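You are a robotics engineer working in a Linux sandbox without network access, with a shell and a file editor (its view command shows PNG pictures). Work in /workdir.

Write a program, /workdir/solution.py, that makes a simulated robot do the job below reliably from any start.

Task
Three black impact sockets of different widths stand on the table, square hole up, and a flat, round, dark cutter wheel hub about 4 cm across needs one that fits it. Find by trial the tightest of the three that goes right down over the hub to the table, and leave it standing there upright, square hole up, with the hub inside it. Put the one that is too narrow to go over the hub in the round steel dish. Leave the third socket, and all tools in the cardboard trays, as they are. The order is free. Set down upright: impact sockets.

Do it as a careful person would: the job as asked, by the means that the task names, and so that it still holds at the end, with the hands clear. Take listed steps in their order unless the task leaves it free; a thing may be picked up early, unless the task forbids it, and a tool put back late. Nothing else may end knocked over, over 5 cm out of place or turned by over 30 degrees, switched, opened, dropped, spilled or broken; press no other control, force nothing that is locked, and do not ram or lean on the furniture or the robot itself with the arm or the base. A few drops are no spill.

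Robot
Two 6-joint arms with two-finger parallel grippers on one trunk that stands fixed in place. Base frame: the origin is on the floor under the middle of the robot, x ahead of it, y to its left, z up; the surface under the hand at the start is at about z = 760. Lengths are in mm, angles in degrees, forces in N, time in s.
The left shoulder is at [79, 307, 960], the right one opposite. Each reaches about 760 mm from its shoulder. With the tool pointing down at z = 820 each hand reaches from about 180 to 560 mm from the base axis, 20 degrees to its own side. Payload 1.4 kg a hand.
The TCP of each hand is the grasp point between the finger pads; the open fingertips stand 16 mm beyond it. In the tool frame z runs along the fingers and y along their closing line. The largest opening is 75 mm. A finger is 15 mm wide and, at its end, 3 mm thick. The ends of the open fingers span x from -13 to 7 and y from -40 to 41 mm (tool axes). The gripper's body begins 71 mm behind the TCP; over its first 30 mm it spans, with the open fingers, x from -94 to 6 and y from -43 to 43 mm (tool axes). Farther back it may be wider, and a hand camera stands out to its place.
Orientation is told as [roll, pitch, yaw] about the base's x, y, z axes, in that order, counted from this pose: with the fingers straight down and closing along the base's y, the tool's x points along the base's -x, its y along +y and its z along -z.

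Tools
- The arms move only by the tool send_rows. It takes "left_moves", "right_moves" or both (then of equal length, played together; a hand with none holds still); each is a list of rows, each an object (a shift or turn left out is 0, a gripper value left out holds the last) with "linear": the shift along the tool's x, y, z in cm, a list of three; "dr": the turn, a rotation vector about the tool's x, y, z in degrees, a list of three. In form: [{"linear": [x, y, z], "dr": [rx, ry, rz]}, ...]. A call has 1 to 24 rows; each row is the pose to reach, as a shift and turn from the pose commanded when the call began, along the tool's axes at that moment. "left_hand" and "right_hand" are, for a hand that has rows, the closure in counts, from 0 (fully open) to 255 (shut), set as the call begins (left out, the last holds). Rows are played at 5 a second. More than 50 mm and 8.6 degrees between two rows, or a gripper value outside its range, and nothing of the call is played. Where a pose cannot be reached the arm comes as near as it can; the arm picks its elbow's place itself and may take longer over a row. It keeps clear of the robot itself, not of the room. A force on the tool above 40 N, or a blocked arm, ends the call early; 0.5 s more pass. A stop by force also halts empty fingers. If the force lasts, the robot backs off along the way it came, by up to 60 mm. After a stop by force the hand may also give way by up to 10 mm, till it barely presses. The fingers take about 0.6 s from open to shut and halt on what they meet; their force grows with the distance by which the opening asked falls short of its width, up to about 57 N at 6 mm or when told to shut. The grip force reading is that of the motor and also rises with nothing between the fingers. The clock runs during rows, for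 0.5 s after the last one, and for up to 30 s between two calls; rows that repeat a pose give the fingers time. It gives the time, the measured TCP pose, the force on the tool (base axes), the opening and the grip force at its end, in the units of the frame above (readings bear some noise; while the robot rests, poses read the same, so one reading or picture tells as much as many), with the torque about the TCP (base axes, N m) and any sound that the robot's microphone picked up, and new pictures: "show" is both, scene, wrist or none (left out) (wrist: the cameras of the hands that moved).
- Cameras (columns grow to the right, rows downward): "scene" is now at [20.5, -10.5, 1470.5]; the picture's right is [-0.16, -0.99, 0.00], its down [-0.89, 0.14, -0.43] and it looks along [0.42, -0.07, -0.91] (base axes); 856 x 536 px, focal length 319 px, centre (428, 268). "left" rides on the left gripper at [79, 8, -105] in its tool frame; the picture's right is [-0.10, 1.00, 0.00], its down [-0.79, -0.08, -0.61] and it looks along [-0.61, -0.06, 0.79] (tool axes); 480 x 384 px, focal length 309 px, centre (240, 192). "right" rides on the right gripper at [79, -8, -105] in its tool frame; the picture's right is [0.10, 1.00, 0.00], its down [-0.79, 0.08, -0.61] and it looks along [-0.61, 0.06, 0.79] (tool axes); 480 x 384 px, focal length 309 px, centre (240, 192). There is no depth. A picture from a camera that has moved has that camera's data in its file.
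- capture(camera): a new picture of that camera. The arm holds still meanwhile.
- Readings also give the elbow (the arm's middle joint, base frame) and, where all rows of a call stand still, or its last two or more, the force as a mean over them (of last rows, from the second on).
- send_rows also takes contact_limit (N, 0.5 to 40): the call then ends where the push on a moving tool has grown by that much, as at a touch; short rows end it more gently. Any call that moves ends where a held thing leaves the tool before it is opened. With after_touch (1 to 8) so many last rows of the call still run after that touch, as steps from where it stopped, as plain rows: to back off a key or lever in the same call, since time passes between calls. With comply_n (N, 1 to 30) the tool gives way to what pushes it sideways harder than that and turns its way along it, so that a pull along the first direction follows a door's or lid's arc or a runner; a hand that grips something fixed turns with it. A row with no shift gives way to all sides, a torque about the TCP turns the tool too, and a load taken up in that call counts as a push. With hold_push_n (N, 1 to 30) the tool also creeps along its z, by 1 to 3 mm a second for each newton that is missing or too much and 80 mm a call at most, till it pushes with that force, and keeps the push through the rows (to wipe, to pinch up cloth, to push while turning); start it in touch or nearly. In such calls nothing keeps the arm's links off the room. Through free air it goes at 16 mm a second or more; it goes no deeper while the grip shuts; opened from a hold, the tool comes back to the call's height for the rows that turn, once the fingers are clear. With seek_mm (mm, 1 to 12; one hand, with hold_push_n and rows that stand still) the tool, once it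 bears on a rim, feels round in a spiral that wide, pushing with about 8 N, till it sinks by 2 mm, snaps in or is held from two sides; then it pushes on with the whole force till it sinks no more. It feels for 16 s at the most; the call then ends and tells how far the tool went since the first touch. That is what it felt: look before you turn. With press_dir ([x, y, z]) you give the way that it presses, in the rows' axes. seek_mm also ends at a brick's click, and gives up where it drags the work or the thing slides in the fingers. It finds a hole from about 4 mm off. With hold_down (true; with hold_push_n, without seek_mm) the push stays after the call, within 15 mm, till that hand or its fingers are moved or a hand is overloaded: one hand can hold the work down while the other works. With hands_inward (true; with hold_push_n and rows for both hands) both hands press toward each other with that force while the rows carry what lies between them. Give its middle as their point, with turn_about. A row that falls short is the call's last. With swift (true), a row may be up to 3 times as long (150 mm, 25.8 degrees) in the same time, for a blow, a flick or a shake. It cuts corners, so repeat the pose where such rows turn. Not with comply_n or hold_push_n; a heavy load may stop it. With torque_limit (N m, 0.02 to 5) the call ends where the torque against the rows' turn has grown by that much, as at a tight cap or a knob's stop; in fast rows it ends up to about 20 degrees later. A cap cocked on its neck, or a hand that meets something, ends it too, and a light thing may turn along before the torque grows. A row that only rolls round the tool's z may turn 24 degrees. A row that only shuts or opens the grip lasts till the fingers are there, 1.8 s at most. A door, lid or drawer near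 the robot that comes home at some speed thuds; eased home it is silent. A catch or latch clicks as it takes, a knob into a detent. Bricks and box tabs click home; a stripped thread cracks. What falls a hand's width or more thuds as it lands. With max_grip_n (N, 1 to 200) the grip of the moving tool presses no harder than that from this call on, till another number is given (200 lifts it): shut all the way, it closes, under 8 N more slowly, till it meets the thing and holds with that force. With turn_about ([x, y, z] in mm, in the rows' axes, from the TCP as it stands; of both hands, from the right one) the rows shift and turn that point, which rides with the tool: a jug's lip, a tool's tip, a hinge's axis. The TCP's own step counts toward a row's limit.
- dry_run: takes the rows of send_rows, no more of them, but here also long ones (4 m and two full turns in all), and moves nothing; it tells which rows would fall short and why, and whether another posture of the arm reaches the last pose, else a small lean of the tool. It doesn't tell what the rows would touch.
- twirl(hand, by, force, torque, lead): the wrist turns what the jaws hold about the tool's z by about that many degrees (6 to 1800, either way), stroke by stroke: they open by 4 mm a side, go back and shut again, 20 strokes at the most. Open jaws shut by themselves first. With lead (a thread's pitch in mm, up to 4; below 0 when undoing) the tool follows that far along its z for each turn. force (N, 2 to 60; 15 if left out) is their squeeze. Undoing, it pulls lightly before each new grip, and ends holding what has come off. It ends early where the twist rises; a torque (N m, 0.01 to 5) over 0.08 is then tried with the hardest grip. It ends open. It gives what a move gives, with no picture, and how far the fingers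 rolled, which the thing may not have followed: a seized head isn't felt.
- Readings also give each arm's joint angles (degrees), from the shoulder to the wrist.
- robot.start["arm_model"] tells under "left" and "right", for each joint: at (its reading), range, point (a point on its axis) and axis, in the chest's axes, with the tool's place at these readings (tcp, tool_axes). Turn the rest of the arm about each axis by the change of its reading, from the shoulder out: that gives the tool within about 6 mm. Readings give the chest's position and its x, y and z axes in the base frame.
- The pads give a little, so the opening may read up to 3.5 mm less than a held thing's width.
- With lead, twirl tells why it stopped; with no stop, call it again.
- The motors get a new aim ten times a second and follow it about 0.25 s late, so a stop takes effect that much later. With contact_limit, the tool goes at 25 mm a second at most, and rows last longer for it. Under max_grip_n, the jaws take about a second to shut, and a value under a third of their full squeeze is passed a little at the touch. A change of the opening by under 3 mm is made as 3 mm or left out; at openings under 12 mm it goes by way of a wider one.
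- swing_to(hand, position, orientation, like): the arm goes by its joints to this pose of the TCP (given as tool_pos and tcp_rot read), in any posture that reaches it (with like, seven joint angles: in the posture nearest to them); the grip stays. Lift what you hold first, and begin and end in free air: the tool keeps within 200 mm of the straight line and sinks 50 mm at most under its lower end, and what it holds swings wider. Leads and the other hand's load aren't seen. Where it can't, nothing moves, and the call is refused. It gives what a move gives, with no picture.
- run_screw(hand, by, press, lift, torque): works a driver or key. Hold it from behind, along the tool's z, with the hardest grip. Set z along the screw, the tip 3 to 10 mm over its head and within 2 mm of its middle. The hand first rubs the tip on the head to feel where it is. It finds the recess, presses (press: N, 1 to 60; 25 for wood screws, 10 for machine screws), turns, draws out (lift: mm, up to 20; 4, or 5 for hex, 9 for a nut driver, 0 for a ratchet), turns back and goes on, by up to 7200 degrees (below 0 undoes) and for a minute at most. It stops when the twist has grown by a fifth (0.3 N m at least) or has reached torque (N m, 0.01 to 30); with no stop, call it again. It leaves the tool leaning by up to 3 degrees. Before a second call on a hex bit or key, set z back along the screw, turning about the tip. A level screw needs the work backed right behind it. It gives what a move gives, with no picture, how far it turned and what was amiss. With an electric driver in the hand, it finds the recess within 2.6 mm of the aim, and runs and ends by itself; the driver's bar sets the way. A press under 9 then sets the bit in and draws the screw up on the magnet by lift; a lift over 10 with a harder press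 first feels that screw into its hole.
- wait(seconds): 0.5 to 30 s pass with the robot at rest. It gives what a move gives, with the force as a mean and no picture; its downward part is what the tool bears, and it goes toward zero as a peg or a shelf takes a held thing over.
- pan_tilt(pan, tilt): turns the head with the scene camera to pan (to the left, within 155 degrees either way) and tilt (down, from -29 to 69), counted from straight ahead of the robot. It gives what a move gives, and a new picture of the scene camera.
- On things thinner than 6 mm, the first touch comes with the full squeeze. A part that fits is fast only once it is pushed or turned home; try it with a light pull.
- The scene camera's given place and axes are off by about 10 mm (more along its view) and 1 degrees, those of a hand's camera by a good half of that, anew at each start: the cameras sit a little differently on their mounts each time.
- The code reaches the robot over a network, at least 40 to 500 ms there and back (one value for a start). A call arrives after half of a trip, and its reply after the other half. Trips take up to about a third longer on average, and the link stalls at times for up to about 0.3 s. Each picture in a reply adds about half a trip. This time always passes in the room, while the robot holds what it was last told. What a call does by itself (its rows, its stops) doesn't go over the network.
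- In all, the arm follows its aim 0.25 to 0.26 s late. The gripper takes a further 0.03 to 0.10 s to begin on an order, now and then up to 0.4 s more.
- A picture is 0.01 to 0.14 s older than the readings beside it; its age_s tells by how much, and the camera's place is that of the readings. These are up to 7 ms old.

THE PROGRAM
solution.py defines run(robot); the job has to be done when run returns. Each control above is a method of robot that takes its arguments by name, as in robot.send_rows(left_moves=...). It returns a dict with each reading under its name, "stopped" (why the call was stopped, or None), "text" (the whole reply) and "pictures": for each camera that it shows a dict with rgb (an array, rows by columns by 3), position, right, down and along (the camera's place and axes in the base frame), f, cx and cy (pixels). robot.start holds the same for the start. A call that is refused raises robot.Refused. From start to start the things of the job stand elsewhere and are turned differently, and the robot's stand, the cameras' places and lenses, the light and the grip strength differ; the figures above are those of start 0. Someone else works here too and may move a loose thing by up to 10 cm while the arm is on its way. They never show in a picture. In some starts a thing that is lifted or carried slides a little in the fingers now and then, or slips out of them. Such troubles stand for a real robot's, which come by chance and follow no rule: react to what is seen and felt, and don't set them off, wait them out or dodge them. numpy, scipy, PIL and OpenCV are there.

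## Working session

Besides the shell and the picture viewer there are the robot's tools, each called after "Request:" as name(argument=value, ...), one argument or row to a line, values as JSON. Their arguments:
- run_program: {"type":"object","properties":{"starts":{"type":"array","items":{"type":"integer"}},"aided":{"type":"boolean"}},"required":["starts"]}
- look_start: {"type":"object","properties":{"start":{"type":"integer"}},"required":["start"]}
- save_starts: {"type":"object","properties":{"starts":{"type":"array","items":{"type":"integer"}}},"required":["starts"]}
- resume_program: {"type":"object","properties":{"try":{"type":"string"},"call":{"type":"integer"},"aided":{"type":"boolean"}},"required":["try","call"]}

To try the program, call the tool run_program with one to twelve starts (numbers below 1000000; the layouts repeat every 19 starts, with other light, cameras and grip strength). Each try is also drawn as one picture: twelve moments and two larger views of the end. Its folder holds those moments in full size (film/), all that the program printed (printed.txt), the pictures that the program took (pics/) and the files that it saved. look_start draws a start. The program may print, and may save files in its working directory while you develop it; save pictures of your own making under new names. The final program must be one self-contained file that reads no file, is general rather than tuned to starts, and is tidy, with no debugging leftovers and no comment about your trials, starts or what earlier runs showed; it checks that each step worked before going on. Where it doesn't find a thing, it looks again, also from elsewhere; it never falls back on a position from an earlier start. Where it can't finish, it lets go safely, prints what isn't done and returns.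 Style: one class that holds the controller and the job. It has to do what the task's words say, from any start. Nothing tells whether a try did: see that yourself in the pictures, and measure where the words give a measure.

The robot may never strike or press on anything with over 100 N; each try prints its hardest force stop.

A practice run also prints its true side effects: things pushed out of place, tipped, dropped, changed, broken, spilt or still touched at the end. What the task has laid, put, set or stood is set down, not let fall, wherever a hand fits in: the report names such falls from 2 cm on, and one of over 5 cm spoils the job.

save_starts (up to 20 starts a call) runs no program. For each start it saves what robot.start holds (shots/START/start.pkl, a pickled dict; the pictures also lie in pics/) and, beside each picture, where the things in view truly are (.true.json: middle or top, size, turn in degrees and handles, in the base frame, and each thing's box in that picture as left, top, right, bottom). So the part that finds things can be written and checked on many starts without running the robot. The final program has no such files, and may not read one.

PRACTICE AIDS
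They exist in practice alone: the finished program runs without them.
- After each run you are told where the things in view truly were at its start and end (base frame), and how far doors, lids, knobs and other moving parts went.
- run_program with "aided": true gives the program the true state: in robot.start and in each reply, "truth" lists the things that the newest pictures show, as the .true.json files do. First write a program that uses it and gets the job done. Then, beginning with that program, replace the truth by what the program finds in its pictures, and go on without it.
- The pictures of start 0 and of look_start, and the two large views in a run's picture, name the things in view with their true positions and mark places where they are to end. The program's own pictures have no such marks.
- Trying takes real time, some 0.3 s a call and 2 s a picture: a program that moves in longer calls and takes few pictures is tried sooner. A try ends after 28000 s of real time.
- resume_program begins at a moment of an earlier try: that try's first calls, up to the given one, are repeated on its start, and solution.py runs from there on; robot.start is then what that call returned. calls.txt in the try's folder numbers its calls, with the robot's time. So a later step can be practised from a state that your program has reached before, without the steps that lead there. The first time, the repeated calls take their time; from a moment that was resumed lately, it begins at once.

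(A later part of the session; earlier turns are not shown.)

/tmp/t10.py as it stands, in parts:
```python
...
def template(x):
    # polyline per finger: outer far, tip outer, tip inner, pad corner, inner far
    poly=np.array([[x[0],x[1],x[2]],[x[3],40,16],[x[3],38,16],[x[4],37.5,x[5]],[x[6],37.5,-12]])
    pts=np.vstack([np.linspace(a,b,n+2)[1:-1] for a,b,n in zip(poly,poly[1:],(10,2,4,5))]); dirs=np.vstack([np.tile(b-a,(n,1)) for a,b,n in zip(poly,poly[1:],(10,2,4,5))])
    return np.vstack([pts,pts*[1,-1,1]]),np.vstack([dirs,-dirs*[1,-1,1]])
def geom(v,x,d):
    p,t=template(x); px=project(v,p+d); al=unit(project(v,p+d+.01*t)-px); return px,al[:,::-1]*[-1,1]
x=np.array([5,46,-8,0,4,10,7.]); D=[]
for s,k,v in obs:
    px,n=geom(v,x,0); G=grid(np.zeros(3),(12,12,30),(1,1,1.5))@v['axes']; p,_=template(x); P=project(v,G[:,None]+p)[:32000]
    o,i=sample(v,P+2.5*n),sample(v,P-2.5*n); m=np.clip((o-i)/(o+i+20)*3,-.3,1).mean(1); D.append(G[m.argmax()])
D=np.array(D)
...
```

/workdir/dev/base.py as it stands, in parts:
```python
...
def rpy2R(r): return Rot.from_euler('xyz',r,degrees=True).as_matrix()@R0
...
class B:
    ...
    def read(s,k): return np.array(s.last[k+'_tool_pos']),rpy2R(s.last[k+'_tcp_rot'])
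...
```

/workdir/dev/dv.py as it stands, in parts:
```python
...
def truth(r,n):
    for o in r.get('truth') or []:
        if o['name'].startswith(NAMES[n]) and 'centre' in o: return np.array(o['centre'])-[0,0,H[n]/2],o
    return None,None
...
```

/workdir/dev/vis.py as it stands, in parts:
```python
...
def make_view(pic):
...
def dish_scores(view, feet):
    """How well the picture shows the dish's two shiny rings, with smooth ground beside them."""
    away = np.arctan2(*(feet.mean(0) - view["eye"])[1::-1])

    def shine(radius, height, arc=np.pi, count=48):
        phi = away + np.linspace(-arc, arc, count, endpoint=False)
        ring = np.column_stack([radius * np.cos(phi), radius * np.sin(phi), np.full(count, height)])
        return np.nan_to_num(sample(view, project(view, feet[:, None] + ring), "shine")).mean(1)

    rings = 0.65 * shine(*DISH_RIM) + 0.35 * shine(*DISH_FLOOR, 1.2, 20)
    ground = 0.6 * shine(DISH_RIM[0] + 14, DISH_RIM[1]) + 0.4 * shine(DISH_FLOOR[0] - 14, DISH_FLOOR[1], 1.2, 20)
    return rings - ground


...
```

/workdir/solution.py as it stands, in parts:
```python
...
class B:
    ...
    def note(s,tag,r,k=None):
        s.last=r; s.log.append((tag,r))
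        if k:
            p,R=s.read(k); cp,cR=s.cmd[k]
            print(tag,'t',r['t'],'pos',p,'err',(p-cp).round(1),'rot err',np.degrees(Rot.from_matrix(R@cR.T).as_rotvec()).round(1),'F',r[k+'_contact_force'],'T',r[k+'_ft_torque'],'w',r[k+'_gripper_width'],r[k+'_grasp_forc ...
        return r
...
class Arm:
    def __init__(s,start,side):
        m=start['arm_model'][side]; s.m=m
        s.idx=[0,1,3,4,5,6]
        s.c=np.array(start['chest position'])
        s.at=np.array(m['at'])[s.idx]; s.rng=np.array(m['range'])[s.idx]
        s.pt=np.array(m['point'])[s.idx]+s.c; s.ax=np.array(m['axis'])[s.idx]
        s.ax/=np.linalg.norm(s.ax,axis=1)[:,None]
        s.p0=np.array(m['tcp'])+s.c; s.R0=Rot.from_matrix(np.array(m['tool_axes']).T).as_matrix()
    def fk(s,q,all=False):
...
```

View /tmp/m.png

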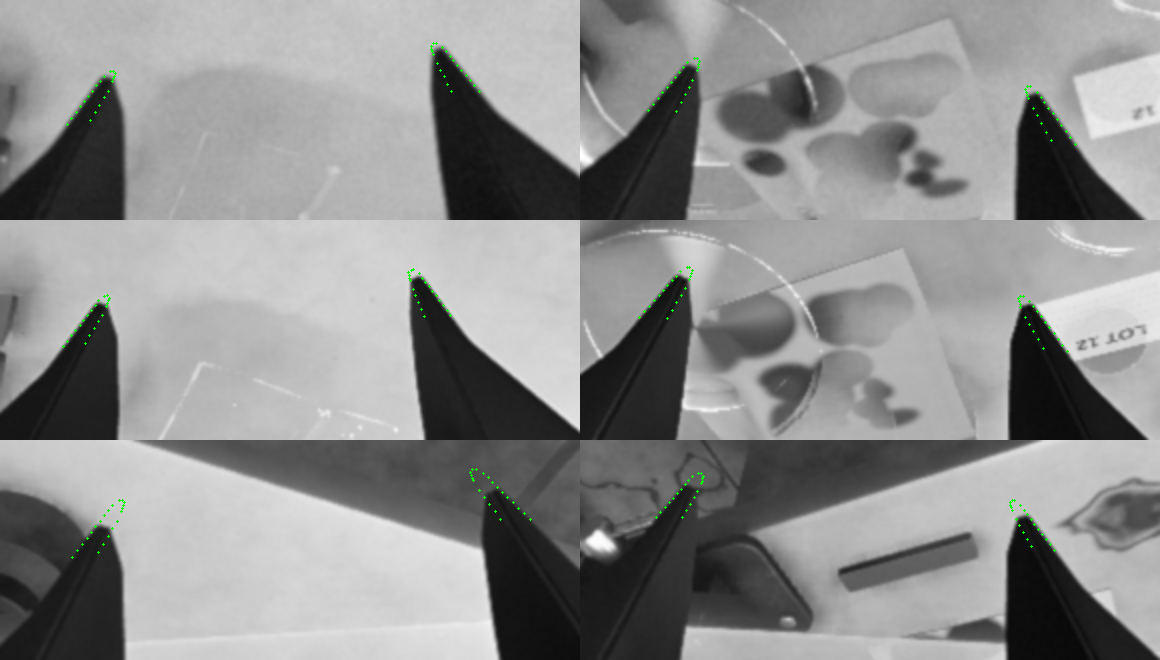

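```bash
cd /workdir; python3 - <<'E'
s=open('/tmp/t10.py').read()
s=s.replace("poly=np.array([[x[0],x[1],x[2]],[x[3],40,16],[x[3],38,16],[x[4],37.5,x[5]],[x[6],37.5,-12]])","poly=np.array([[x[0],x[1],-8],[x[3],x[2],16],[x[3],x[5],16],[x[4],37.5,16],[x[6],37.5,-10]])")
s=s.replace("x=np.array([5,46,-8,0,4,10,7.])","x=np.array([6,45,40,5,-5,37.5,-9.])")
s=s.replace("return px,al[:,::-1]*[-1,1]","return px,al[:,::-1]*[-1,1]*SG")
s=s.replace("def geom","SG=float(sys.argv[1])\ndef geom").replace("[:32000]","").replace("(12,12,30),(1,1,1.5)","(12,12,30),(1,1,1.5)")
s=s.replace("D.append(G[m.argmax()])","D.append(G[m.argmax()]); print(round(float(m.max()),2),end=' ')")
open('/tmp/t10.py','w').write(s)
E
python3 /tmp/t10.py -1 | tail -3;  python3 /tmp/t10.py 1 | tail -3
```

```text
 [-0.61 -0.06  0.79]]
0.21 0.25 0.23 0.26 0.24 0.28 0.29 0.2 0.19 0.23 0.26 0.28 0.29 0.23 0.21 0.23 0.2 0.28 0.28 0.33 0.21 0.21 0.17 0.27 [13.12 37.48 42.63  2.93 -8.72 38.21 -5.99] 0.028068419142068188
[-1.39 -0.08 13.23] [ 5.69  6.93 20.21] [-12.35 -13.23 -25.39] [11.2  13.08 33.82]
 [-0.61 -0.06  0.79]]
0.93 0.91 0.94 0.89 0.81 0.8 0.86 0.9 0.92 0.9 0.77 0.76 0.88 0.91 0.92 0.92 0.95 0.92 0.88 0.76 0.92 0.86 0.92 0.9 [  5.11  44.2   40.11   4.85  -6.89  37.39 -27.38] 0.1500289732969905
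[-1.12 -0.05 -2.18] [3.33 2.92 6.4 ] [ -7.54  -4.97 -18.3 ] [7.4  5.6  9.75]
```

View /tmp/m.png

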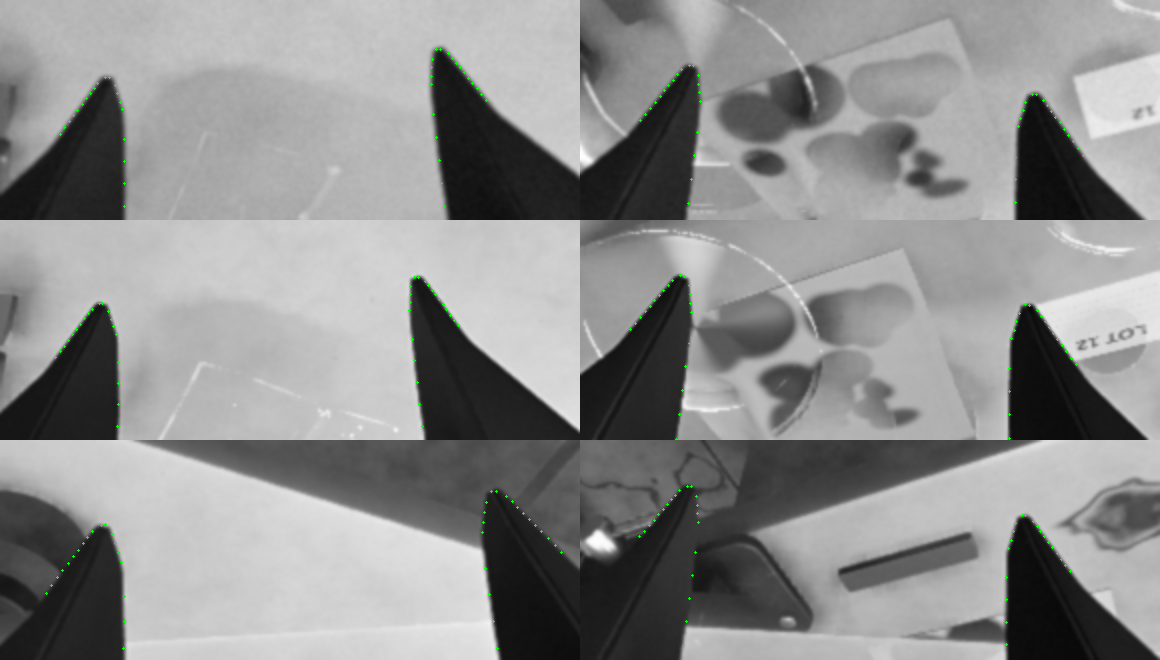

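```bash
cd /workdir; cat > /tmp/t11.py <<'E'
import sys; sys.path.insert(0,'/workdir/dev')
from dv import *; from vis import *; from base import rpy2R
L=pickle.load(open('/workdir/runs/007_start4/log.pkl','rb'))
print({k:v for k,v in L[0][1]['pictures']['left'].items() if k!='rgb'}); print(L[0][1]['arm_model']['left']['range'])
for t,r in L:
    pic=(r.get('pictures') or {}).get('left')
    if pic:
        v=make_view(pic); P=np.array(r['left_tool_pos']);R=rpy2R(r['left_tcp_rot']); ts,_=truth(r,'middle')
        print(t,R.T@(v['eye']-P),Rot.from_matrix(v['axes']@R).as_euler('xyz',degrees=True),'tcp-true',None if ts is None else P-ts)
E
python3 /tmp/t11.py
```

```text
{'position': array([ 200.7,  446.9, 1123.3]), 'right': array([0.1 , 1.  , 0.01]), 'down': array([ 0.79, -0.08,  0.61]), 'along': array([ 0.61, -0.05, -0.79]), 'f': 308.9, 'cx': 240.0, 'cy': 192.0, 'age_s': 0.022}
[[-148.0, 173.0], [-88.0, 118.0], [0.0, 0.0], [2.0, 175.0], [-88.0, 88.0], [2.0, 178.0], [-118.0, 118.0]]
start [  78.37    8.67 -105.11] [ -4.41  37.56 -97.22] tcp-true [-260.9  319.6  258.1]
large_far [  78.64    9.22 -104.58] [ -4.44  37.59 -97.22] tcp-true [-111.9   42.1  153.9]
large_mid [  78.42    9.42 -104.81] [ -4.46  37.63 -97.25] tcp-true [-77.6  28.4  89.9]
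large_near [  78.22    9.14 -104.6 ] [ -4.46  37.59 -97.27] tcp-true [-35.   13.3  67.1]
large_at [  78.25    9.07 -104.83] [ -4.47  37.6  -97.21] tcp-true [-2.3  0.8 41.1]
large_grip [  78.38    9.24 -104.78] [ -4.45  37.55 -97.21] tcp-true [-2.   1.  41.3]
large_lifted [  78.58    9.52 -104.7 ] [ -4.48  37.64 -97.25] tcp-true [-0.6  0.6 44.6]
large_h60 [  78.95    9.12 -104.57] [ -4.44  37.62 -97.25] tcp-true [ 0.2  2.  44.1]
large_h45 [  78.48    9.39 -104.89] [ -4.46  37.59 -97.28] tcp-true [-0.1  1.5 43.8]
large_h35 [  78.99    8.75 -104.91] [ -4.49  37.6  -97.28] tcp-true [-0.3  1.2 43.8]
large_h25 [  78.69    8.95 -104.54] [ -4.49  37.6  -97.3 ] tcp-true [-0.7  1.1 44.5]
large_rest [  78.51    9.66 -105.22] [ -4.49  37.6  -97.27] tcp-true [-0.2  2.8 41.9]
open [  78.96    9.49 -104.99] [ -4.5   37.59 -97.3 ] tcp-true [-15.4   4.8  54.9]
away [  78.89    9.38 -104.82] [ -4.51  37.57 -97.28] tcp-true [-16.6   5.  125.5]
```

```bash
cd /workdir; cat > dev/main.py <<'E'
"""Tries impact sockets on a cutter wheel hub, from the narrowest up.

The one that stays on top of the hub goes into the steel dish; the next one is
left standing over the hub. Lengths are in mm, angles in degrees, forces in N.
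"""
import cv2
import numpy as np
from scipy.spatial.transform import Rotation as Rot

UP = np.array([0.0, 0.0, 1.0])
TABLE = 760.0

# The parts, as (radius, height) from the foot up.
PROFILES = {
    "narrow": [(23.5, 0), (24.75, 1.2), (24.75, 28.6), (22.65, 31.3), (22.65, 54.3), (20.7, 56)],
    "middle": [(29.0, 0), (30, 1.1), (30, 25.8), (29.1, 31.2), (29.1, 54.2), (27.3, 56)],
    "wide": [(51, 0), (52, 1), (52, 48), (27, 58), (27, 82), (25, 84)],
    "hub": [(18.6, 0), (19.5, 1.2), (19.5, 2.7), (17.6, 7.2), (19.5, 11.8), (19.5, 13.1), (18.4, 14.5)],
}
HUB_HEIGHT = 14.0
DISH_RIM, DISH_FLOOR = (73.0, 41.0), (62.5, 13.5)
WEIGHT = {"narrow": 5.5, "middle": 8.4}
PITCH = {"narrow": 42, "middle": 48}
GRIP_HEIGHT = 40.0

# The robot. Points are in the tool frame.
SIDES = {"left": 1, "right": -1}
JOINTS = [0, 1, 3, 4, 5, 6]
STIFFNESS = np.array([80.0, 80, 80, 12, 12, 12])  # N m / rad
STRAIGHTEST_ELBOW = 22.0
FINGERS_DOWN = np.diag([-1.0, 1.0, -1.0])
PAD_MIDDLE = np.array([0.0, 0.0, -2.0])
FINGER_OUTLINE = np.array([(5.1, 44.2, -8), (4.9, 40.1, 16), (4.9, 37.4, 16), (-6.9, 37.5, 16), (-27.4, 37.5, -10)])
HAND_BALLS = np.array([(x, s * y, z, r) for s in (1, -1) for x, y, z, r in [
    (2, 39, 13, 3), (-6, 39, 13, 3), (1, 41, -6, 5), (-18, 41, -6, 5), (-3, 46, -30, 9),
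    (-8, 54, -60, 14), (-8, 25, -75, 14), (45, 0, -115, 20), (85, 8, -113, 32)]], float)

APPROACH = [(75, 48), (40, 25), (12, 8), (0, 0)]  # (back, up) from the grip
SURVEYS = [(0, 55, 440), (20, 50, 520), (-20, 50, 520)]  # pan, tilt, y of the parked hands


def unit(vectors):
    return vectors / np.maximum(np.linalg.norm(vectors, axis=-1, keepdims=True), 1e-9)


def flat(vector):
    return vector * [1, 1, 0]


def span(vector):
    """Horizontal length."""
    return float(np.hypot(vector[0], vector[1]))


def tilt_of(axis):
    return float(np.degrees(np.arccos(np.clip(axis[2], -1, 1))))


def righting(axis):
    """The smallest rotation that sets this axis upright."""
    return Rot.from_rotvec(unit(np.cross(axis, UP)) * np.radians(tilt_of(axis))).as_matrix()


def tool_frame(heading, pitch):
    """The tool's axes, with the fingers raised by pitch from straight down toward heading."""
    return Rot.from_euler("yz", [-pitch, heading], degrees=True).as_matrix() @ FINGERS_DOWN


def between(start, end, parts):
    """Poses at these parts of the straight way from one (position, frame) to another."""
    turn = Rot.from_matrix(end[1] @ start[1].T).as_rotvec()
    return [(start[0] + part * (end[0] - start[0]), Rot.from_rotvec(part * turn).as_matrix() @ start[1])
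            for part in parts]


def grid(centre, spans, steps):
    ranges = [np.arange(-int(a / b), int(a / b) + 1) * b for a, b in zip(spans, steps)]
    return centre + np.stack(np.meshgrid(*ranges, indexing="ij"), -1).reshape(-1, 3)


def surface(profile):
    """Points about 1 mm apart on the solid of revolution with this profile."""
    corners = np.array(profile, float)
    rings = [np.linspace(a, b, int(np.linalg.norm(b - a)) + 1, endpoint=False) for a, b in zip(corners, corners[1:])]
    radius, height = np.vstack(rings + [corners[-1:]]).T
    phi = np.linspace(0, 2 * np.pi, 180, endpoint=False)[:, None]
    return np.stack([radius * np.cos(phi), radius * np.sin(phi), height + 0 * phi], -1).reshape(-1, 3)


SURFACES = {name: surface(profile) for name, profile in PROFILES.items()}


def make_view(picture):
    """A picture's brightness and thin bright lines, with its camera."""
    rgb = np.asarray(picture["rgb"], np.float32)
    grey = cv2.GaussianBlur(0.5 * (rgb.max(2) + rgb.mean(2)), (0, 0), 0.6)
    ridges = np.clip(cv2.morphologyEx(grey, cv2.MORPH_TOPHAT, np.ones((5, 5))) / 20, 0, 1)
    return {"grey": grey, "shine": cv2.GaussianBlur(ridges, (0, 0), 0.9),
            "eye": np.array(picture["position"], float),
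            "axes": Rot.from_matrix([picture["right"], picture["down"], picture["along"]]).as_matrix(),
            "f": picture["f"], "centre": np.array([picture["cx"], picture["cy"]]) - 0.5}


def project(view, points):
    local = (points - view["eye"]) @ view["axes"].T
    return view["f"] * local[..., :2] / np.maximum(local[..., 2:], 1.0) + view["centre"]


def sample(view, pixels, layer="grey"):
    """Values at a table of pixels; NaN outside the picture and where it is hidden."""
    return np.vstack([cv2.remap(view[layer], part.astype(np.float32), None, cv2.INTER_LINEAR, borderValue=np.nan)
                      for part in np.array_split(pixels, len(pixels) // 30000 + 1)])


def hide(view, polygon):
    """The view with this polygon blanked out."""
    mask = cv2.fillPoly(np.zeros(view["grey"].shape, np.uint8), [np.round(polygon).astype(np.int32)], 1)
    return dict(view, grey=np.where(mask > 0, np.float32(np.nan), view["grey"]))


def outline(view, name, foot, axis=UP, count=120):
    """The thing's points on its outline (counted from its foot), their pixels and outward normals."""
    points = SURFACES[name] @ righting(axis)
    pixels = project(view, foot + points)
    offset = pixels - project(view, foot + axis * PROFILES[name][-1][1] / 2)
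    sector = (np.arctan2(offset[:, 1], offset[:, 0]) / (2 * np.pi) % 1 * count).astype(int)
    order = np.lexsort((-np.hypot(*offset.T), sector))
    keep = order[np.unique(sector[order], return_index=True)[1]]
    along = np.roll(pixels[keep], -1, 0) - np.roll(pixels[keep], 1, 0)
    return points[keep], pixels[keep], unit(along[:, ::-1] * [1, -1])


def edge_merits(view, pixels, normals, gap):
    outer, inner = sample(view, pixels + gap * normals), sample(view, pixels - gap * normals)
    return np.clip(2.5 * (outer - inner) / (outer + inner + 20), -0.3, 1)


def shape_merits(view, name, feet, axis=UP, gap=1.5):
    """How well a dark thing of this shape explains the picture at each of these neighbouring places."""
    points, _, normals = outline(view, name, feet.mean(0), axis, 48)
    pixels = project(view, feet[:, None] + points)
    middle = pixels.mean(1, keepdims=True)
    body = np.fmax(sample(view, 0.75 * pixels + 0.25 * middle), sample(view, 0.35 * pixels + 0.65 * middle))
    merits = edge_merits(view, pixels, normals, gap) - np.nan_to_num(np.clip((body - 90) / 60, 0, 1))
    return np.nansum(merits, 1) / np.maximum(np.isfinite(merits).sum(1), 0.7 * len(points))


def dish_merits(view, feet):
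    """How well the picture shows the dish's two shiny rings, with smooth ground beside them."""
    away = np.arctan2(*(feet.mean(0) - view["eye"])[1::-1])

    def shine(radius, height, arc=np.pi, count=48):
        phi = away + np.linspace(-arc, arc, count, endpoint=False)
        ring = np.column_stack([radius * np.cos(phi), radius * np.sin(phi), np.full(count, height)])
        return np.nan_to_num(sample(view, project(view, feet[:, None] + ring), "shine")).mean(1)

    rings = 0.65 * shine(*DISH_RIM) + 0.35 * shine(*DISH_FLOOR, 1.2, 20)
    ground = 0.6 * shine(DISH_RIM[0] + 14, DISH_RIM[1]) + 0.4 * shine(DISH_FLOOR[0] - 14, DISH_FLOOR[1], 1.2, 20)
    return rings - ground


def peaks(feet, merits, count, apart):
    """The best places that lie at least so far apart."""
    merits, found = merits.copy(), []
    for _ in range(count):
        found.append(feet[merits.argmax()])
        merits[np.linalg.norm(feet - found[-1], axis=1) < apart] = -np.inf
    return found


def candidates(view, name):
    """The likeliest places of the thing on the table, as (merit, foot)."""
    def merits(feet, gap):
        return dish_merits(view, feet) if name == "dish" else shape_merits(view, name, feet, gap=gap)

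    cells = [grid(cell, (48, 48, 0), (4, 4, 1)) for cell in grid(np.array([600, 0, TABLE]), (300, 600, 0), (100, 100, 1))]
    found = []
    for foot in peaks(np.vstack(cells), np.concatenate([merits(cell, 1.5) for cell in cells]), 6, 40):
        near = grid(foot, (4, 4, 0), (1, 1, 1))
        fine = merits(near, 1.0)
        found.append((fine.max(), near[fine.argmax()]))
    return found


def find_edges(view, pixels, normals, reach):
    """For each pixel: the way along its normal to a dark-to-light edge, its contrast, and whether it is in view."""
    steps = np.arange(-reach - 2, reach + 2.1, 0.5)
    tangents = normals[:, ::-1] * [1, -1]
    line = pixels[:, None] + steps[:, None] * normals[:, None]
    values = np.mean([sample(view, line + k * tangents[:, None]) for k in (-1, 0, 1)], 0)
    seen = np.isfinite(values).all(1)
    values = np.nan_to_num(values)
    slope = values[:, 4:] - values[:, :-4]
    before, here, after, steps = slope[:, 1:-3], slope[:, 2:-2], slope[:, 3:-1], steps[4:-4]
    contrast = np.where((here >= before) & (here > after), here / (values[:, :-8] + 25), 0)
    best = np.arange(len(pixels)), (contrast * np.exp(-0.5 * (steps / reach) ** 2)).argmax(1)
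    curve = np.minimum(before[best] - 2 * here[best] + after[best], -1e-6)
    shift = steps[best[1]] + 0.25 * np.clip((before[best] - after[best]) / curve, -1, 1)
    return shift, np.maximum(contrast[best], 0), seen


def fit(view, name, foot, axis=UP, lean=4.0, gripped=False, reaches=(6, 4, 3, 2, 2)):
    """Fits the thing's foot and axis to its outline; lean is how far the axis may be off."""
    first_foot, first_axis = foot, axis
    stiffness = 1 / np.array([30.0, 30.0, 30.0, np.radians(lean), np.radians(lean)]) ** 2
    for reach in reaches:
        points, pixels, normals = outline(view, name, foot, axis)
        shift, contrast, seen = find_edges(view, pixels, normals, reach)
        heights = points @ axis
        if gripped:
            seen &= (heights < 24) | (heights > 53)
        sides = righting(axis)[:2]
        moves = [0.1 * way for way in np.eye(3)]
        moves += [0.002 * (np.outer(heights, way) - np.outer(points @ way, axis)) for way in sides]
        slopes = np.column_stack([((project(view, foot + points + move) - pixels) * normals).sum(1) for move in moves])
        slopes /= [0.1, 0.1, 0.1, 0.002, 0.002]
        drift, step = np.r_[foot - first_foot, sides @ (axis - first_axis)], np.zeros(5)
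        for width in np.geomspace(reach, 0.5, 6):
            weight = 4 * seen * np.minimum(2 * contrast, 1) ** 2 / (1 + ((shift - slopes @ step) / width) ** 2) ** 2
            normal = slopes.T @ (weight[:, None] * slopes) + np.diag(stiffness)
            step = np.linalg.solve(normal, slopes.T @ (weight * shift) - stiffness * drift)
        foot, axis = foot + step[:3], unit(axis + step[3:] @ sides)
    agreed = int(((np.abs(shift - slopes @ step) < 0.9) & (contrast > 0.15) & seen).sum())
    return {"foot": foot, "axis": axis, "outline": pixels, "agreed": agreed, "support": agreed / max(seen.sum(), 1),
            "spread": float(np.sqrt(np.trace(np.linalg.inv(normal)[:3, :3])))}


def locate(view, name, foot, spans, axis=UP, **options):
    """The best fit of the thing within so far of foot, or None where the picture does not bear it out."""
    cells = [grid(cell, (12, 12, spans[2]), (4, 4, 2.5))
             for cell in grid(foot, (spans[0], spans[1], 0), (28, 28, 1))]
    merits = np.concatenate([shape_merits(view, name, cell, axis, 3.0) for cell in cells])
    fits = [fit(view, name, start, axis, **options) for start in peaks(np.vstack(cells), merits, 5, 7)]
    best = max(fits, key=lambda found: found["agreed"] * found["support"] ** 2)
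    return best if best["support"] > 0.62 and best["agreed"] >= 30 else None


def mount_error(view):
    """The shift of the fingertips from where this view (in the tool frame) expects them, or None."""
    edges = list(zip(FINGER_OUTLINE, FINGER_OUTLINE[1:], (10, 2, 4, 6)))
    points = np.vstack([np.linspace(a, b, count + 2)[1:-1] for a, b, count in edges])
    ahead = np.vstack([np.tile(0.01 * (b - a), (count, 1)) for a, b, count in edges])
    points, ahead = np.vstack([points, points * [1, -1, 1]]), np.vstack([ahead, ahead * [-1, 1, -1]])
    normals = unit(project(view, points + ahead) - project(view, points))[:, ::-1] * [-1, 1]
    shift = np.zeros(3)
    for spans, steps, gap in (((14, 14, 32), (1, 1, 2), 2.5), ((1.5, 1.5, 3), (0.25, 0.25, 0.5), 1.0)):
        shifts = shift + grid(np.zeros(3), spans, steps) @ view["axes"]
        merits = np.nan_to_num(edge_merits(view, project(view, shifts[:, None] + points), normals, gap)).mean(1)
        shift = shifts[merits.argmax()]
    return shift if merits.max() > 0.3 else None


class SocketJob:
    """The controller of the two soft arms, and the job. A step that fails raises RuntimeError."""

    def __init__(self, robot):
        self.robot = robot
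        self.last = robot.start
        self.arms = {side: self.model_arm(side) for side in SIDES}
        self.places = {}
        self.side = None
        self.held = None
        self.too_narrow = False
        self.seated = False

    # Kinematics

    def model_arm(self, side):
        start = self.robot.start
        model, chest = start["arm_model"][side], np.array(start["chest position"])
        angles = np.array(model["at"])[JOINTS]
        limits = np.array(model["range"], float)[JOINTS] + [3, -3]
        limits[2, 0] = STRAIGHTEST_ELBOW
        position, frame = self.reading(side)
        view = make_view(start["pictures"][side])
        return {"at": angles, "limits": limits, "points": np.array(model["point"])[JOINTS] + chest,
                "axes": unit(np.array(model["axis"])[JOINTS]), "tcp": np.array(model["tcp"]) + chest,
                "frame": Rot.from_matrix(np.array(model["tool_axes"]).T).as_matrix(),
                "bend": np.eye(3),  # from the tool's frame as read to its frame as seen
                "command": (position, frame), "goal": angles, "trim": np.zeros(6), "load": 0.0, "parked": None,
                "eye": frame.T @ (view["eye"] - position), "optics": view["axes"] @ frame,
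                "eye_shift": np.zeros(3), "backdrop": view["grey"]}

    def reading(self, side):
        turn = Rot.from_euler("xyz", self.last[side + "_tcp_rot"], degrees=True).as_matrix()
        return np.array(self.last[side + "_tool_pos"], float), turn @ FINGERS_DOWN

    def pose(self, side):
        position, frame = self.reading(side)
        return position, frame @ self.arms[side]["bend"]

    def forward(self, side, angles):
        """The tool's position, its frame and the Jacobian at these joint angles."""
        arm = self.arms[side]
        turns = Rot.from_rotvec(arm["axes"] * np.radians(angles - arm["at"])[:, None]).as_matrix()
        frame, origin, points, axes = np.eye(3), np.zeros(3), [], []
        for turn, point, axis in zip(turns, arm["points"], arm["axes"]):
            points.append(frame @ point + origin)
            axes.append(frame @ axis)
            origin, frame = origin + frame @ (point - turn @ point), frame @ turn
        tcp = frame @ arm["tcp"] + origin
        return tcp, frame @ arm["frame"] @ arm["bend"], np.hstack([np.cross(axes, tcp - np.array(points)), axes]).T

    def solve(self, side, pose, angles):
        """Joint angles that come nearest to the pose, and by how much they miss it."""
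        scale = np.array([1, 1, 1, 200, 200, 200.0])
        for _ in range(25):
            position, frame, jacobian = self.forward(side, angles)
            error = scale * np.r_[pose[0] - position, Rot.from_matrix(pose[1] @ frame.T).as_rotvec()]
            if np.linalg.norm(error) < 0.02:
                break
            jacobian = scale[:, None] * jacobian
            step = np.degrees(np.linalg.solve(jacobian.T @ jacobian + 25 * np.eye(6), jacobian.T @ error))
            angles = np.clip(angles + step * min(1, 25 / np.abs(step).max()), *self.arms[side]["limits"].T)
        return angles, np.linalg.norm(error)

    def measured_angles(self, side):
        return self.solve(side, self.pose(side), np.array(self.last[side + "_joint angles"])[JOINTS])[0]

    def goal(self, side):
        return self.forward(side, self.arms[side]["goal"])[:2]

    # Motion

    def move(self, side, pose, load=None, stride=25.0, track=False):
        """Goes straight to the pose, aiming above it by the sag under the load. With track, it also
        makes up for what the joints now lag."""
        arm = self.arms[side]
        start, before = self.goal(side), arm["load"]
        load = before if load is None else load
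        turn = np.degrees(Rot.from_matrix(pose[1] @ start[1].T).magnitude())
        count = int(np.ceil(max(np.linalg.norm(pose[0] - start[0]) / stride, turn / 5, abs(load - before) / 2.2, 1)))
        parts = np.arange(1, count + 1) / count
        if track:
            arm["trim"] = np.clip(arm["trim"] + self.measured_angles(side) - arm["goal"], -3, 3)
        angles, aims = arm["goal"], []
        for part, waypoint in zip(parts, between(start, pose, parts)):
            angles, miss = self.solve(side, waypoint, angles)
            if miss > 25:
                raise RuntimeError("the %s arm cannot reach that far" % side)
            lever = -self.forward(side, angles)[2][2] / 1000
            sag = np.degrees(lever * (before + part * (load - before)) / STIFFNESS)
            aims.append(angles - sag - arm["trim"])
        arm.update(goal=angles, load=load, parked=None)
        if max(load, before) > 0:
            for aim in aims:
                self.swing(side, aim)
        else:
            for first in range(0, count, 24):
                self.play(side, [self.command_for(side, aim) for aim in aims[first:first + 24]])

    def command_for(self, side, angles):
        position, frame, _ = self.forward(side, angles)
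        return position, frame @ self.arms[side]["bend"].T

    def play(self, side, commands, closure=None):
        position, frame = self.arms[side]["command"]
        rows = [{"linear": (frame.T @ (to - position) / 10).tolist(),
                 "dr": Rot.from_matrix(frame.T @ turned).as_rotvec(degrees=True).tolist()} for to, turned in commands]
        arguments = {side + "_moves": rows}
        if closure is not None:
            arguments[side + "_hand"] = closure
        self.take(side, self.robot.send_rows(**arguments), commands[-1])

    def swing(self, side, angles):
        """One short step in joint space: rows would take a loaded arm's sag for a blockage."""
        position, frame = self.command_for(side, angles)
        orientation = Rot.from_matrix(frame @ FINGERS_DOWN).as_euler("xyz", degrees=True)
        reply = self.robot.swing_to(hand=side, position=position.tolist(), orientation=orientation.tolist(),
                                    like=np.insert(angles, 2, 0).tolist())
        self.take(side, reply, (position, frame))

    def take(self, side, reply, command):
        """Books a move's reply and checks that it ran through with the socket still in hand."""
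        self.last, arm = reply, self.arms[side]
        arm["command"] = self.reading(side) if reply["stopped"] else command
        lost = self.held and side == self.side and reply[side + "_gripper_width"] < 30
        if lost:
            self.held = None
        if lost or reply["stopped"]:
            arm.update(goal=self.measured_angles(side), trim=np.zeros(6), load=arm["load"] if self.held else 0.0)
            raise RuntimeError("the socket left the fingers" if lost else str(reply["stopped"]))

    def fingers(self, side, closure):
        self.play(side, [self.arms[side]["command"]] * 5, closure)
        return self.last[side + "_gripper_width"]

    def park(self, side, out):
        """Lifts the empty hand and takes it out of the scene camera's way."""
        arm = self.arms[side]
        if arm["parked"] == out:
            return
        arm["trim"] = np.zeros(6)
        position, frame = self.goal(side)
        if position[2] < TABLE + 130:
            self.move(side, (flat(position - 40 * frame[:, 2]) + (TABLE + 140) * UP, frame))
        if self.last[side + "_gripper_width"] < 70:
            self.fingers(side, 0)
        self.move(side, (np.array([320, SIDES[side] * out, TABLE + 280]), tool_frame(SIDES[side] * 30, 10)), stride=40)
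        arm["parked"] = out

    # Seeing

    def look(self, side):
        """The hand camera's view, placed by the fingertips and levelled by what stood upright in it."""
        arm = self.arms[side]
        view = make_view(self.robot.capture(camera=side)["pictures"][side])
        if self.last[side + "_gripper_width"] > 73 and arm["backdrop"] is not None:
            arm["backdrop"] = np.maximum(arm["backdrop"], view["grey"])
            shift = mount_error(dict(view, grey=arm["backdrop"], eye=arm["eye"], axes=arm["optics"]))
            if shift is not None:
                arm["eye_shift"] = -shift
        position, frame = self.pose(side)
        return dict(view, eye=position + frame @ (arm["eye"] + arm["eye_shift"]), axes=arm["optics"] @ frame.T)

    def level(self, side, found):
        """Takes the found thing's axis for the vertical; gives its foot in the frame so corrected."""
        position, frame = self.pose(side)
        turn = righting(found["axis"])
        self.arms[side]["bend"] = self.arms[side]["bend"] @ frame.T @ turn @ frame
        return position + turn @ (found["foot"] - position)

    def read_table(self, view):
        """The feet of the job's things that this view shows."""
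        places = {}
        merit, foot = max(candidates(view, "dish"), key=lambda found: found[0])
        if merit > 0.26:
            places["dish"] = foot
        for name, least in (("wide", 0.65), ("middle", 0.72), ("narrow", 0.8), ("hub", 0.82)):
            options = candidates(view, name)
            if places:
                options = [(merit - min(span(foot - other) for other in places.values()) // 250 * 0.2, foot)
                           for merit, foot in options]
            if name == "narrow" and "dish" in places:
                inside = grid(places["dish"] + DISH_FLOOR[1] * UP, (36, 36, 0), (2, 2, 1))
                merits = shape_merits(view, name, inside)
                options.append((merits.max() + 0.4, inside[merits.argmax()]))
            merit, foot = max(options, key=lambda found: found[0])
            if merit > least:
                places[name] = foot
                view = hide(view, outline(view, name, foot)[1])
        for name, foot in self.places.items():
            if name not in places and np.isnan(sample(view, project(view, foot + 7 * UP)[None, None])).all():
                places[name] = foot
        return places

    def survey(self):
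        """Finds all five things, looking again with head and hands elsewhere if need be."""
        for pan, tilt, out in SURVEYS:
            for side in sorted(SIDES, key=lambda name: name != self.side):
                self.park(side, out)
            self.last = self.robot.pan_tilt(pan=pan, tilt=tilt)
            places = self.read_table(make_view(self.last["pictures"]["scene"]))
            missing = {"dish", *PROFILES} - set(places)
            if not missing:
                self.places = places
                return
        raise RuntimeError("not found: " + ", ".join(sorted(missing)))

    def in_hand(self, view):
        """Measures anew how the socket sits in the fingers; gives the view without it."""
        held, (position, frame) = self.held, self.pose(self.side)
        foot, axis = position + frame @ held["foot"], frame @ held["axis"]
        found = fit(view, held["name"], foot, axis, 2.0, True, (4, 3, 2, 2))
        if found["support"] < 0.55:
            tipped = [Rot.from_rotvec(frame[:, 1] * angle, degrees=True).apply(axis) for angle in (0, -10, 10, -20, 20)]
            fits = [locate(view, held["name"], foot + GRIP_HEIGHT * (axis - way), (0, 0, 18), way, lean=6.0, gripped=True)
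                    for way in tipped]
            found = max([found] + [other for other in fits if other], key=lambda other: other["support"])
        if found["support"] < 0.45:
            raise RuntimeError("the socket is not where it was in the fingers")
        held.update(foot=frame.T @ (found["foot"] - position), axis=frame.T @ found["axis"])
        return hide(view, found["outline"])

    def mouth(self):
        position, frame = self.pose(self.side)
        return position + frame @ self.held["foot"]

    # Planning

    def clearance(self, poses, ignore, carried=None):
        """The least room that the hand, and the socket it carries, keep at these poses."""
        balls = HAND_BALLS
        if carried:
            phi = np.linspace(0, 2 * np.pi, 12, endpoint=False)
            rim = 30 * np.column_stack([np.cos(phi), np.sin(phi), 0 * phi]) @ righting(carried["axis"]) + carried["foot"]
            balls = np.vstack([balls, np.column_stack([rim, 0 * phi])])
        points = np.array([position + balls[:, :3] @ frame.T for position, frame in poses])
        height = points[..., 2] - TABLE
        room = (height - balls[:, 3] + 20).min()
        for name, foot in self.places.items():
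            if name == ignore:
                continue
            distance = np.linalg.norm(points[..., :2] - foot[:2], axis=-1)
            if name == "dish":
                gaps = [(np.abs(distance - DISH_RIM[0] + 3) - 6, height - DISH_RIM[1] - 1)]
            else:
                gaps = [(distance - radius, height - top) for radius, top in PROFILES[name]]
            for beside, above in gaps:
                apart = np.hypot(np.maximum(beside, 0), np.maximum(above, 0)) + np.minimum(np.maximum(beside, above), 0)
                room = min(room, (apart - balls[:, 3]).min())
        return room

    @staticmethod
    def grip_pose(foot, frame, back=0.0, up=0.0):
        return foot + (GRIP_HEIGHT + up) * UP - frame @ PAD_MIDDLE - back * unit(flat(frame[:, 2])), frame

    def best_heading(self, side, name, foot, pitch):
        """(cost, heading) of the best way to stand the socket at foot with this arm and pitch."""
        away = foot - self.arms[side]["points"][0]
        options = []
        for offset in range(-60, 61, 10):
            heading = np.degrees(np.arctan2(away[1], away[0])) + offset
            poses = [self.grip_pose(foot, tool_frame(heading, pitch), *step) for step in APPROACH]
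            crowding = max(0.0, 22 - self.clearance(poses, name))
            options.append((0.3 * abs(offset) + 0.15 * crowding ** 2 + 0.05 * span(away), heading))
        for cost, heading in sorted(options):
            high = self.grip_pose(foot, tool_frame(heading, pitch), -12, 35)
            if self.solve(side, high, self.arms[side]["at"])[1] < 1:
                return cost, heading
        return np.inf, 0.0

    def plan(self, name, stops):
        """The arm, the pitch and a heading for each stop that suit the socket's whole way best."""
        options = []
        for side in SIDES:
            for pitch in (24, 30, 36, 42, 48, 53, 58):
                costs, headings = zip(*[self.best_heading(side, name, foot, pitch) for foot in stops])
                options.append((sum(costs) + 0.8 * abs(pitch - PITCH[name]), side, pitch, headings))
        cost, side, pitch, headings = min(options)
        if not np.isfinite(cost):
            raise RuntimeError("the %s socket is out of reach" % name)
        return side, [tool_frame(heading, pitch) for heading in headings]

    # Handling

    def pick(self, side, name, frame):
        """Closes in on the socket, with a look before each step, and grips it."""
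        self.side, foot = side, self.places[name]
        steep = Rot.from_rotvec(frame[:, 1] * max(0, 140 - tilt_of(frame[:, 2])), degrees=True).as_matrix() @ frame
        self.move(side, self.grip_pose(foot, steep, 125, 80), stride=40)
        found = locate(self.look(side), name, foot, (30, 30, 40))
        if not found:
            raise RuntimeError("the %s socket is not where it was" % name)
        foot = found["foot"]
        for step in APPROACH + APPROACH[-1:] * 4:
            self.move(side, self.grip_pose(foot, frame, *step), stride=14, track=step != APPROACH[0])
            found = locate(self.look(side), name, foot, (0, 0, 15))
            if not found or np.linalg.norm(found["foot"] - foot) > 16:
                raise RuntimeError("the %s socket has moved" % name)
            foot = self.level(side, found) if step in APPROACH[:2] else found["foot"]
            error = frame.T @ (self.grip_pose(foot, frame)[0] - self.pose(side)[0])
            if abs(error[1]) < 2 and np.linalg.norm(error) < 3.5:
                break
        if np.linalg.norm(error) > 7:
            raise RuntimeError("the hand does not settle round the %s socket" % name)
        width = self.fingers(side, 255)
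        if abs(width - 2 * PROFILES[name][-2][0]) > 5:
            self.fingers(side, 0)
            raise RuntimeError("the fingers missed the %s socket" % name)
        position, frame = self.pose(side)
        self.held = {"name": name, "foot": frame.T @ flat(foot - position) * [1, 0, 1] + frame.T @ UP * (foot - position)[2],
                     "axis": frame.T @ UP, "origin": foot, "frame": frame, "bias": foot - self.places[name]}
        self.in_hand(self.look(side))
        self.arms["right" if side == "right" else "left"]["trim"] = np.zeros(6)
        self.move(side, (position + 3 * UP, frame), load=WEIGHT[name])

    def holding_pose(self, mouth, frame):
        """The pose near this frame that has the held socket upright with its mouth there."""
        frame = righting(frame @ self.held["axis"]) @ frame
        return mouth - frame @ self.held["foot"], frame

    def lift(self, height):
        """Raises the socket's mouth to at least this height."""
        place = flat(self.mouth()) + height * UP
        for _ in range(3):
            if self.mouth()[2] < height - 4:
                self.move(self.side, self.holding_pose(place, self.goal(self.side)[1]), stride=15, track=True)

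    def carry(self, foot, frame, short=0.0):
        """Carries the socket toward foot, as low as the things on the way allow; stops short by so much."""
        held, start = self.held, self.mouth()
        way = flat(foot - start)
        for rise in (34, 48, 62, 76, 100):
            height = (held["origin"][2] + rise) * UP
            first = self.holding_pose(flat(start) + height, self.goal(self.side)[1])
            final = self.holding_pose(flat(foot) + height, frame)
            poses = [(position - held["bias"], turned) for position, turned in between(first, final, np.linspace(0, 1, 16))]
            if self.clearance(poses, held["name"], held) > 14:
                break
        self.lift(height[2])
        self.in_hand(self.look(self.side))
        self.arms[self.side]["trim"] *= 0.5
        if span(way) > short:
            self.move(self.side, between(first, final, [1 - short / span(way)])[0])

    def find_hub(self, foot, spans):
        found = locate(self.in_hand(self.look(self.side)), "hub", foot, spans, lean=2.0)
        return found if found and found["spread"] < 2.5 else None

    def centre_on_hub(self, hub, frame, bias):
        """Sinks toward the hub in small steps, centring by the picture; gives the hub's foot and the miss."""
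        for _ in range(14):
            found = self.find_hub(hub, (0, 0, 8))
            if found:
                hub = found["foot"] + HUB_HEIGHT * (found["axis"] - UP)
            offset = self.mouth() - hub - bias - HUB_HEIGHT * UP
            gap, miss = offset[2], span(offset)
            if not found and gap > 12:
                raise RuntimeError("the hub is not under the socket")
            if gap < 3 or (gap < 7 and miss < 0.9):
                break
            sink = min(0.45 * gap, 9) if miss < 0.8 + 0.25 * gap else 1.5
            if miss > 8:
                sink = min(sink, gap - 14)
            self.move(self.side, self.holding_pose(hub + bias + (HUB_HEIGHT + gap - sink) * UP, frame), track=True)
        return hub, miss

    def sink(self, foot, frame):
        """Lowers the socket's mouth straight to foot, or until it stays behind."""
        for _ in range(14):
            left = self.mouth()[2] - foot[2]
            if left < 1.5:
                return
            before = self.mouth()[2]
            self.move(self.side, self.holding_pose(foot + max(left - 6, 0) * UP, frame), track=True)
            self.stalls = self.stalls + 1 if before - self.mouth()[2] < 1.5 else 0
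            if self.stalls >= 3:
                return

    def unload(self, part=0.0):
        """Lets the ground take the socket's weight, but for this part; gives the mouth's height."""
        self.arms[self.side].update(goal=self.measured_angles(self.side))
        self.move(self.side, self.goal(self.side), load=part * WEIGHT[self.held["name"]])
        return self.mouth()[2]

    def let_go(self):
        side, self.held = self.side, None
        if self.fingers(side, 0) < 70:
            raise RuntimeError("the fingers do not open")
        position, frame = self.pose(side)
        self.arms[side].update(goal=self.measured_angles(side), trim=np.zeros(6))
        self.move(side, (position + 30 * UP - 45 * unit(flat(frame[:, 2])), frame), stride=12)

    def try_on_hub(self, frame, tries):
        """Lowers the held socket onto the hub; True once it has gone down to the table, else it is lifted off."""
        held = self.held
        hub = self.places["hub"] + held["bias"]
        self.carry(hub, frame, short=60)
        found = self.find_hub(hub, (30, 30, 20))
        hub = found["foot"] if found else hub
        ahead = unit(flat(frame[:, 2]))
        for bias in (0, 0, 1.2, -1.2, 0, 2.2, -2.2)[:tries]:
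            self.move(self.side, self.holding_pose(flat(hub) + max(self.mouth()[2], hub[2] + 36) * UP, frame))
            hub, miss = self.centre_on_hub(hub, frame, bias * ahead)
            self.stalls = 0
            self.sink(hub + bias * ahead, frame)
            height = self.unload(0.3)
            self.look(self.side)
            if height - hub[2] < 5:
                return True
            self.move(self.side, self.goal(self.side), load=WEIGHT[held["name"]])
            self.lift(hub[2] + 38)
        return False

    def put_in_dish(self, frame):
        floor = self.places["dish"] + self.held["bias"] + DISH_FLOOR[1] * UP
        self.carry(floor, frame)
        self.in_hand(self.look(self.side))
        self.stalls = 0
        self.sink(floor, frame)
        self.unload()
        self.look(self.side)
        self.let_go()

    def put_back(self):
        held = self.held
        self.carry(held["origin"], held["frame"])
        self.stalls = 0
        self.sink(held["origin"], held["frame"])
        self.unload()
        self.let_go()

    # The job

    def narrow_in_dish(self):
        return span(self.places["narrow"] - self.places["dish"]) < 40

    def step(self):
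        """Does what the table still calls for; True when nothing is left."""
        self.survey()
        places = self.places
        if not self.narrow_in_dish():
            side, frames = self.plan("narrow", [places["narrow"], places["hub"] + HUB_HEIGHT * UP,
                                                places["dish"] + DISH_FLOOR[1] * UP])
            self.pick(side, "narrow", frames[0])
            if not self.too_narrow and self.try_on_hub(frames[1], 1):
                raise RuntimeError("the narrowest socket missed the hub")
            self.too_narrow = True
            self.put_in_dish(frames[2])
        elif not (self.seated and span(places["middle"] - places["hub"]) < 30):
            self.seated = False
            side, frames = self.plan("middle", [places["middle"], places["hub"]])
            self.pick(side, "middle", frames[0])
            if not self.try_on_hub(frames[1], 5):
                raise RuntimeError("the middle socket does not go down")
            self.unload()
            self.let_go()
            self.look(side)
            self.seated = True
        else:
            return True
        return False

    def run(self):
        for _ in range(6):
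            try:
                if self.held:
                    self.put_back()
                if self.step():
                    print("Done: the narrowest socket is in the dish, the next stands over the hub.")
                    return
            except (RuntimeError, self.robot.Refused) as trouble:
                print("Starting over:", trouble)
        print("Not done.")


def run(robot):
    SocketJob(robot).run()
E
cat > dev/wrap.py <<'E'


# ---- development wrapper ----
import pickle, traceback
class Tap:
    def __init__(s, robot):
        s.r = robot; s.start = robot.start; s.Refused = robot.Refused; s.log = [('start', robot.start)]; s.tag = ''; s.notes = []; s.t = 0; s.truth = {}
        s.keep(robot.start)
    def keep(s, r):
        s.t = r.get('t', s.t)
        for o in r.get('truth') or []:
            for k, n in (('loose impact', 'narrow'), ('large impact', 'middle'), ('cutter wheel', 'hub'), ('steel parts', 'dish'), ('giant', 'wide')):
                if o['name'].startswith(k) and 'centre' in o: s.truth[n] = (np.array(o['centre']) - [0, 0, {'hub': 7, 'dish': 21, 'wide': 42}.get(n, 28)], o.get('tilt'))
    def __getattr__(s, name):
        def call(**kw):
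            r = getattr(s.r, name)(**kw); s.keep(r)
            s.log.append((s.tag, {**{k: v for k, v in r.items() if k != 'text'}, 'call': name})); return r
        return call
    def say(s, *a): s.notes.append('%3d %5.1f ' % (len(s.log) - 1, s.t) + ' '.join(str(x) for x in a))
def _trace(name, after=None):
    f = getattr(SocketJob, name)
    def g(self, *a, **kw):
        old = self.robot.tag; self.robot.tag = old + '/' + name
        try:
            r = f(self, *a, **kw)
        except Exception as e:
            self.robot.say('EXC', self.robot.tag, repr(e)); raise
        finally:
            self.robot.tag = old
        if after: after(self, r, *a, **kw)
        return r
    setattr(SocketJob, name, g)
def _tr(j, n): return j.robot.truth.get(n, (np.full(3, np.nan), None))
_trace('survey', lambda j, r: j.robot.say('survey', {k: (v - _tr(j, k)[0] if j.robot.truth else v).round().tolist() for k, v in j.places.items()}))
_trace('plan', lambda j, r, *a: j.robot.say('plan', r[0], 'pitch', round(180 - tilt_of(r[1][0][:, 2])), [round(np.degrees(np.arctan2(f[1, 2], f[0, 2]))) for f in r[1]]))
_trace('pick', lambda j, r, *a: j.robot.say('picked eye', j.arms[j.side]['eye_shift'], 'bend', Rot.from_matrix(j.arms[j.side]['bend']).as_rotvec(degrees=True), 'bias', j.held['bias'], 'w', j.last[j.side + '_gripper_width']))
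_trace('in_hand', lambda j, r, *a: j.robot.say('  inhand', j.held['foot'] + 40 * j.held['axis'], 'tilt', np.degrees((j.pose(j.side)[1] @ j.held['axis'])[:2]), 'true', *_tr(j, j.held['name']), 'mouth', j.mouth()))
def _hub(j, r, *a):
    t = _tr(j, j.held['name'])[0] - _tr(j, 'hub')[0]
    if r: j.robot.say('  hub rel', j.mouth() - r['foot'] - 14 * r['axis'], 'true', t - [0, 0, 14], 'sup %.2f n %d sd %.2f' % (r['support'], r['agreed'], r['spread']), 'ax', np.degrees(r['axis'][:2]))
    else: j.robot.say('  hub none, true', t - [0, 0, 14])
_trace('find_hub', _hub)
_trace('sink', lambda j, r, foot, *a: j.robot.say('sunk', j.mouth() - foot))
_trace('unload', lambda j, r, *a: j.robot.say('unload', a, 'mouth', j.mouth(), 'origin z %.1f' % j.held['origin'][2]))
_trace('try_on_hub', lambda j, r, *a: j.robot.say('trial', r, 'true', *_tr(j, j.held['name']), 'hub', _tr(j, 'hub')[0]))
for _n in ('carry', 'lift', 'let_go', 'put_in_dish', 'put_back', 'centre_on_hub', 'park'): _trace(_n)
def _look(j, r, side):
    j.robot.log[-1][1]['view'] = {k: r[k] for k in ('eye', 'axes')}; j.robot.log[-1][1]['held'] = dict(j.held) if j.held else None; j.robot.log[-1][1]['pose'] = j.pose(side)
_trace('look', _look)
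_locate = locate
def locate(view, name, foot, spans, *a, **kw):
    r = _locate(view, name, foot, spans, *a, **kw)
    if name != 'hub' and _tap: _tap.say('  locate', name, *(('d', r['foot'] - foot, 'ax', np.degrees(r['axis'][:2]), 'sup %.2f n %d' % (r['support'], r['agreed'])) if r else ('none',)), 'true', _tap.truth.get(name, [0])[0])
    return r
_tap = None
def run(robot):
    global _tap
    np.set_printoptions(suppress=True, precision=1, linewidth=200, floatmode='fixed')
    _tap = tap = Tap(robot)
    try:
        SocketJob(tap).run()
    except Exception:
        traceback.print_exc(limit=-3)
    finally:
        pickle.dump(tap.log, open('log.pkl', 'wb')); open('notes.txt', 'w').write('\n'.join(tap.notes) + '\n')
E
cat dev/main.py dev/wrap.py > solution.py
cat > /tmp/t12.py <<'E'
import sys; sys.path.insert(0,'/workdir/dev')
from dv import *; import main as M, time, types
for run in sorted(glob.glob('/workdir/runs/008*')):
    L=pickle.load(open(f'{run}/log.pkl','rb')); r=L[-1][1]
    j=M.SocketJob(types.SimpleNamespace(start=L[0][1])); t0=time.time()
    j.places=P=j.read_table(M.make_view(r['pictures']['scene'])); t1=time.time()
    out=[]
    for n,st in(('narrow',[P['narrow'],P['hub']+14*M.UP,P['dish']+14*M.UP]),('middle',[P['middle'],P['hub']])):
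        s,fr=j.plan(n,st); out.append((s,round(180-M.tilt_of(fr[0][:,2])),[(round(np.degrees(np.arctan2(f[1,2],f[0,2]))),round(j.clearance([j.grip_pose(p,f,*a) for a in M.APPROACH],n))) for f,p in zip(fr,st)]))
        j.places=dict(P,narrow=P['dish']+14*M.UP)
    print(run[-2:],P['hub'][:2],len(P),out,round(t1-t0,1),round(time.time()-t1,1))
E
python3 /tmp/t12.py
```

```text
19 [457. -62.] 4 [('right', 42, [(17, 29), (31, 32), (-2, 20)]), ('right', 48, [(39, 30), (31, 23)])] 1.8 0.7
20 [467. -65.] 4 [('right', 42, [(16, 28), (30, 32), (-3, 20)]), ('right', 48, [(38, 31), (30, 23)])] 1.8 0.7Traceback (most recent call last):
  File "/tmp/t12.py", line 8, in <module>
    for n,st in(('narrow',[P['narrow'],P['hub']+14*M.UP,P['dish']+14*M.UP]),('middle',[P['middle'],P['hub']])):
                                                                                       ~^^^^^^^^^^
KeyError: 'middle'
```

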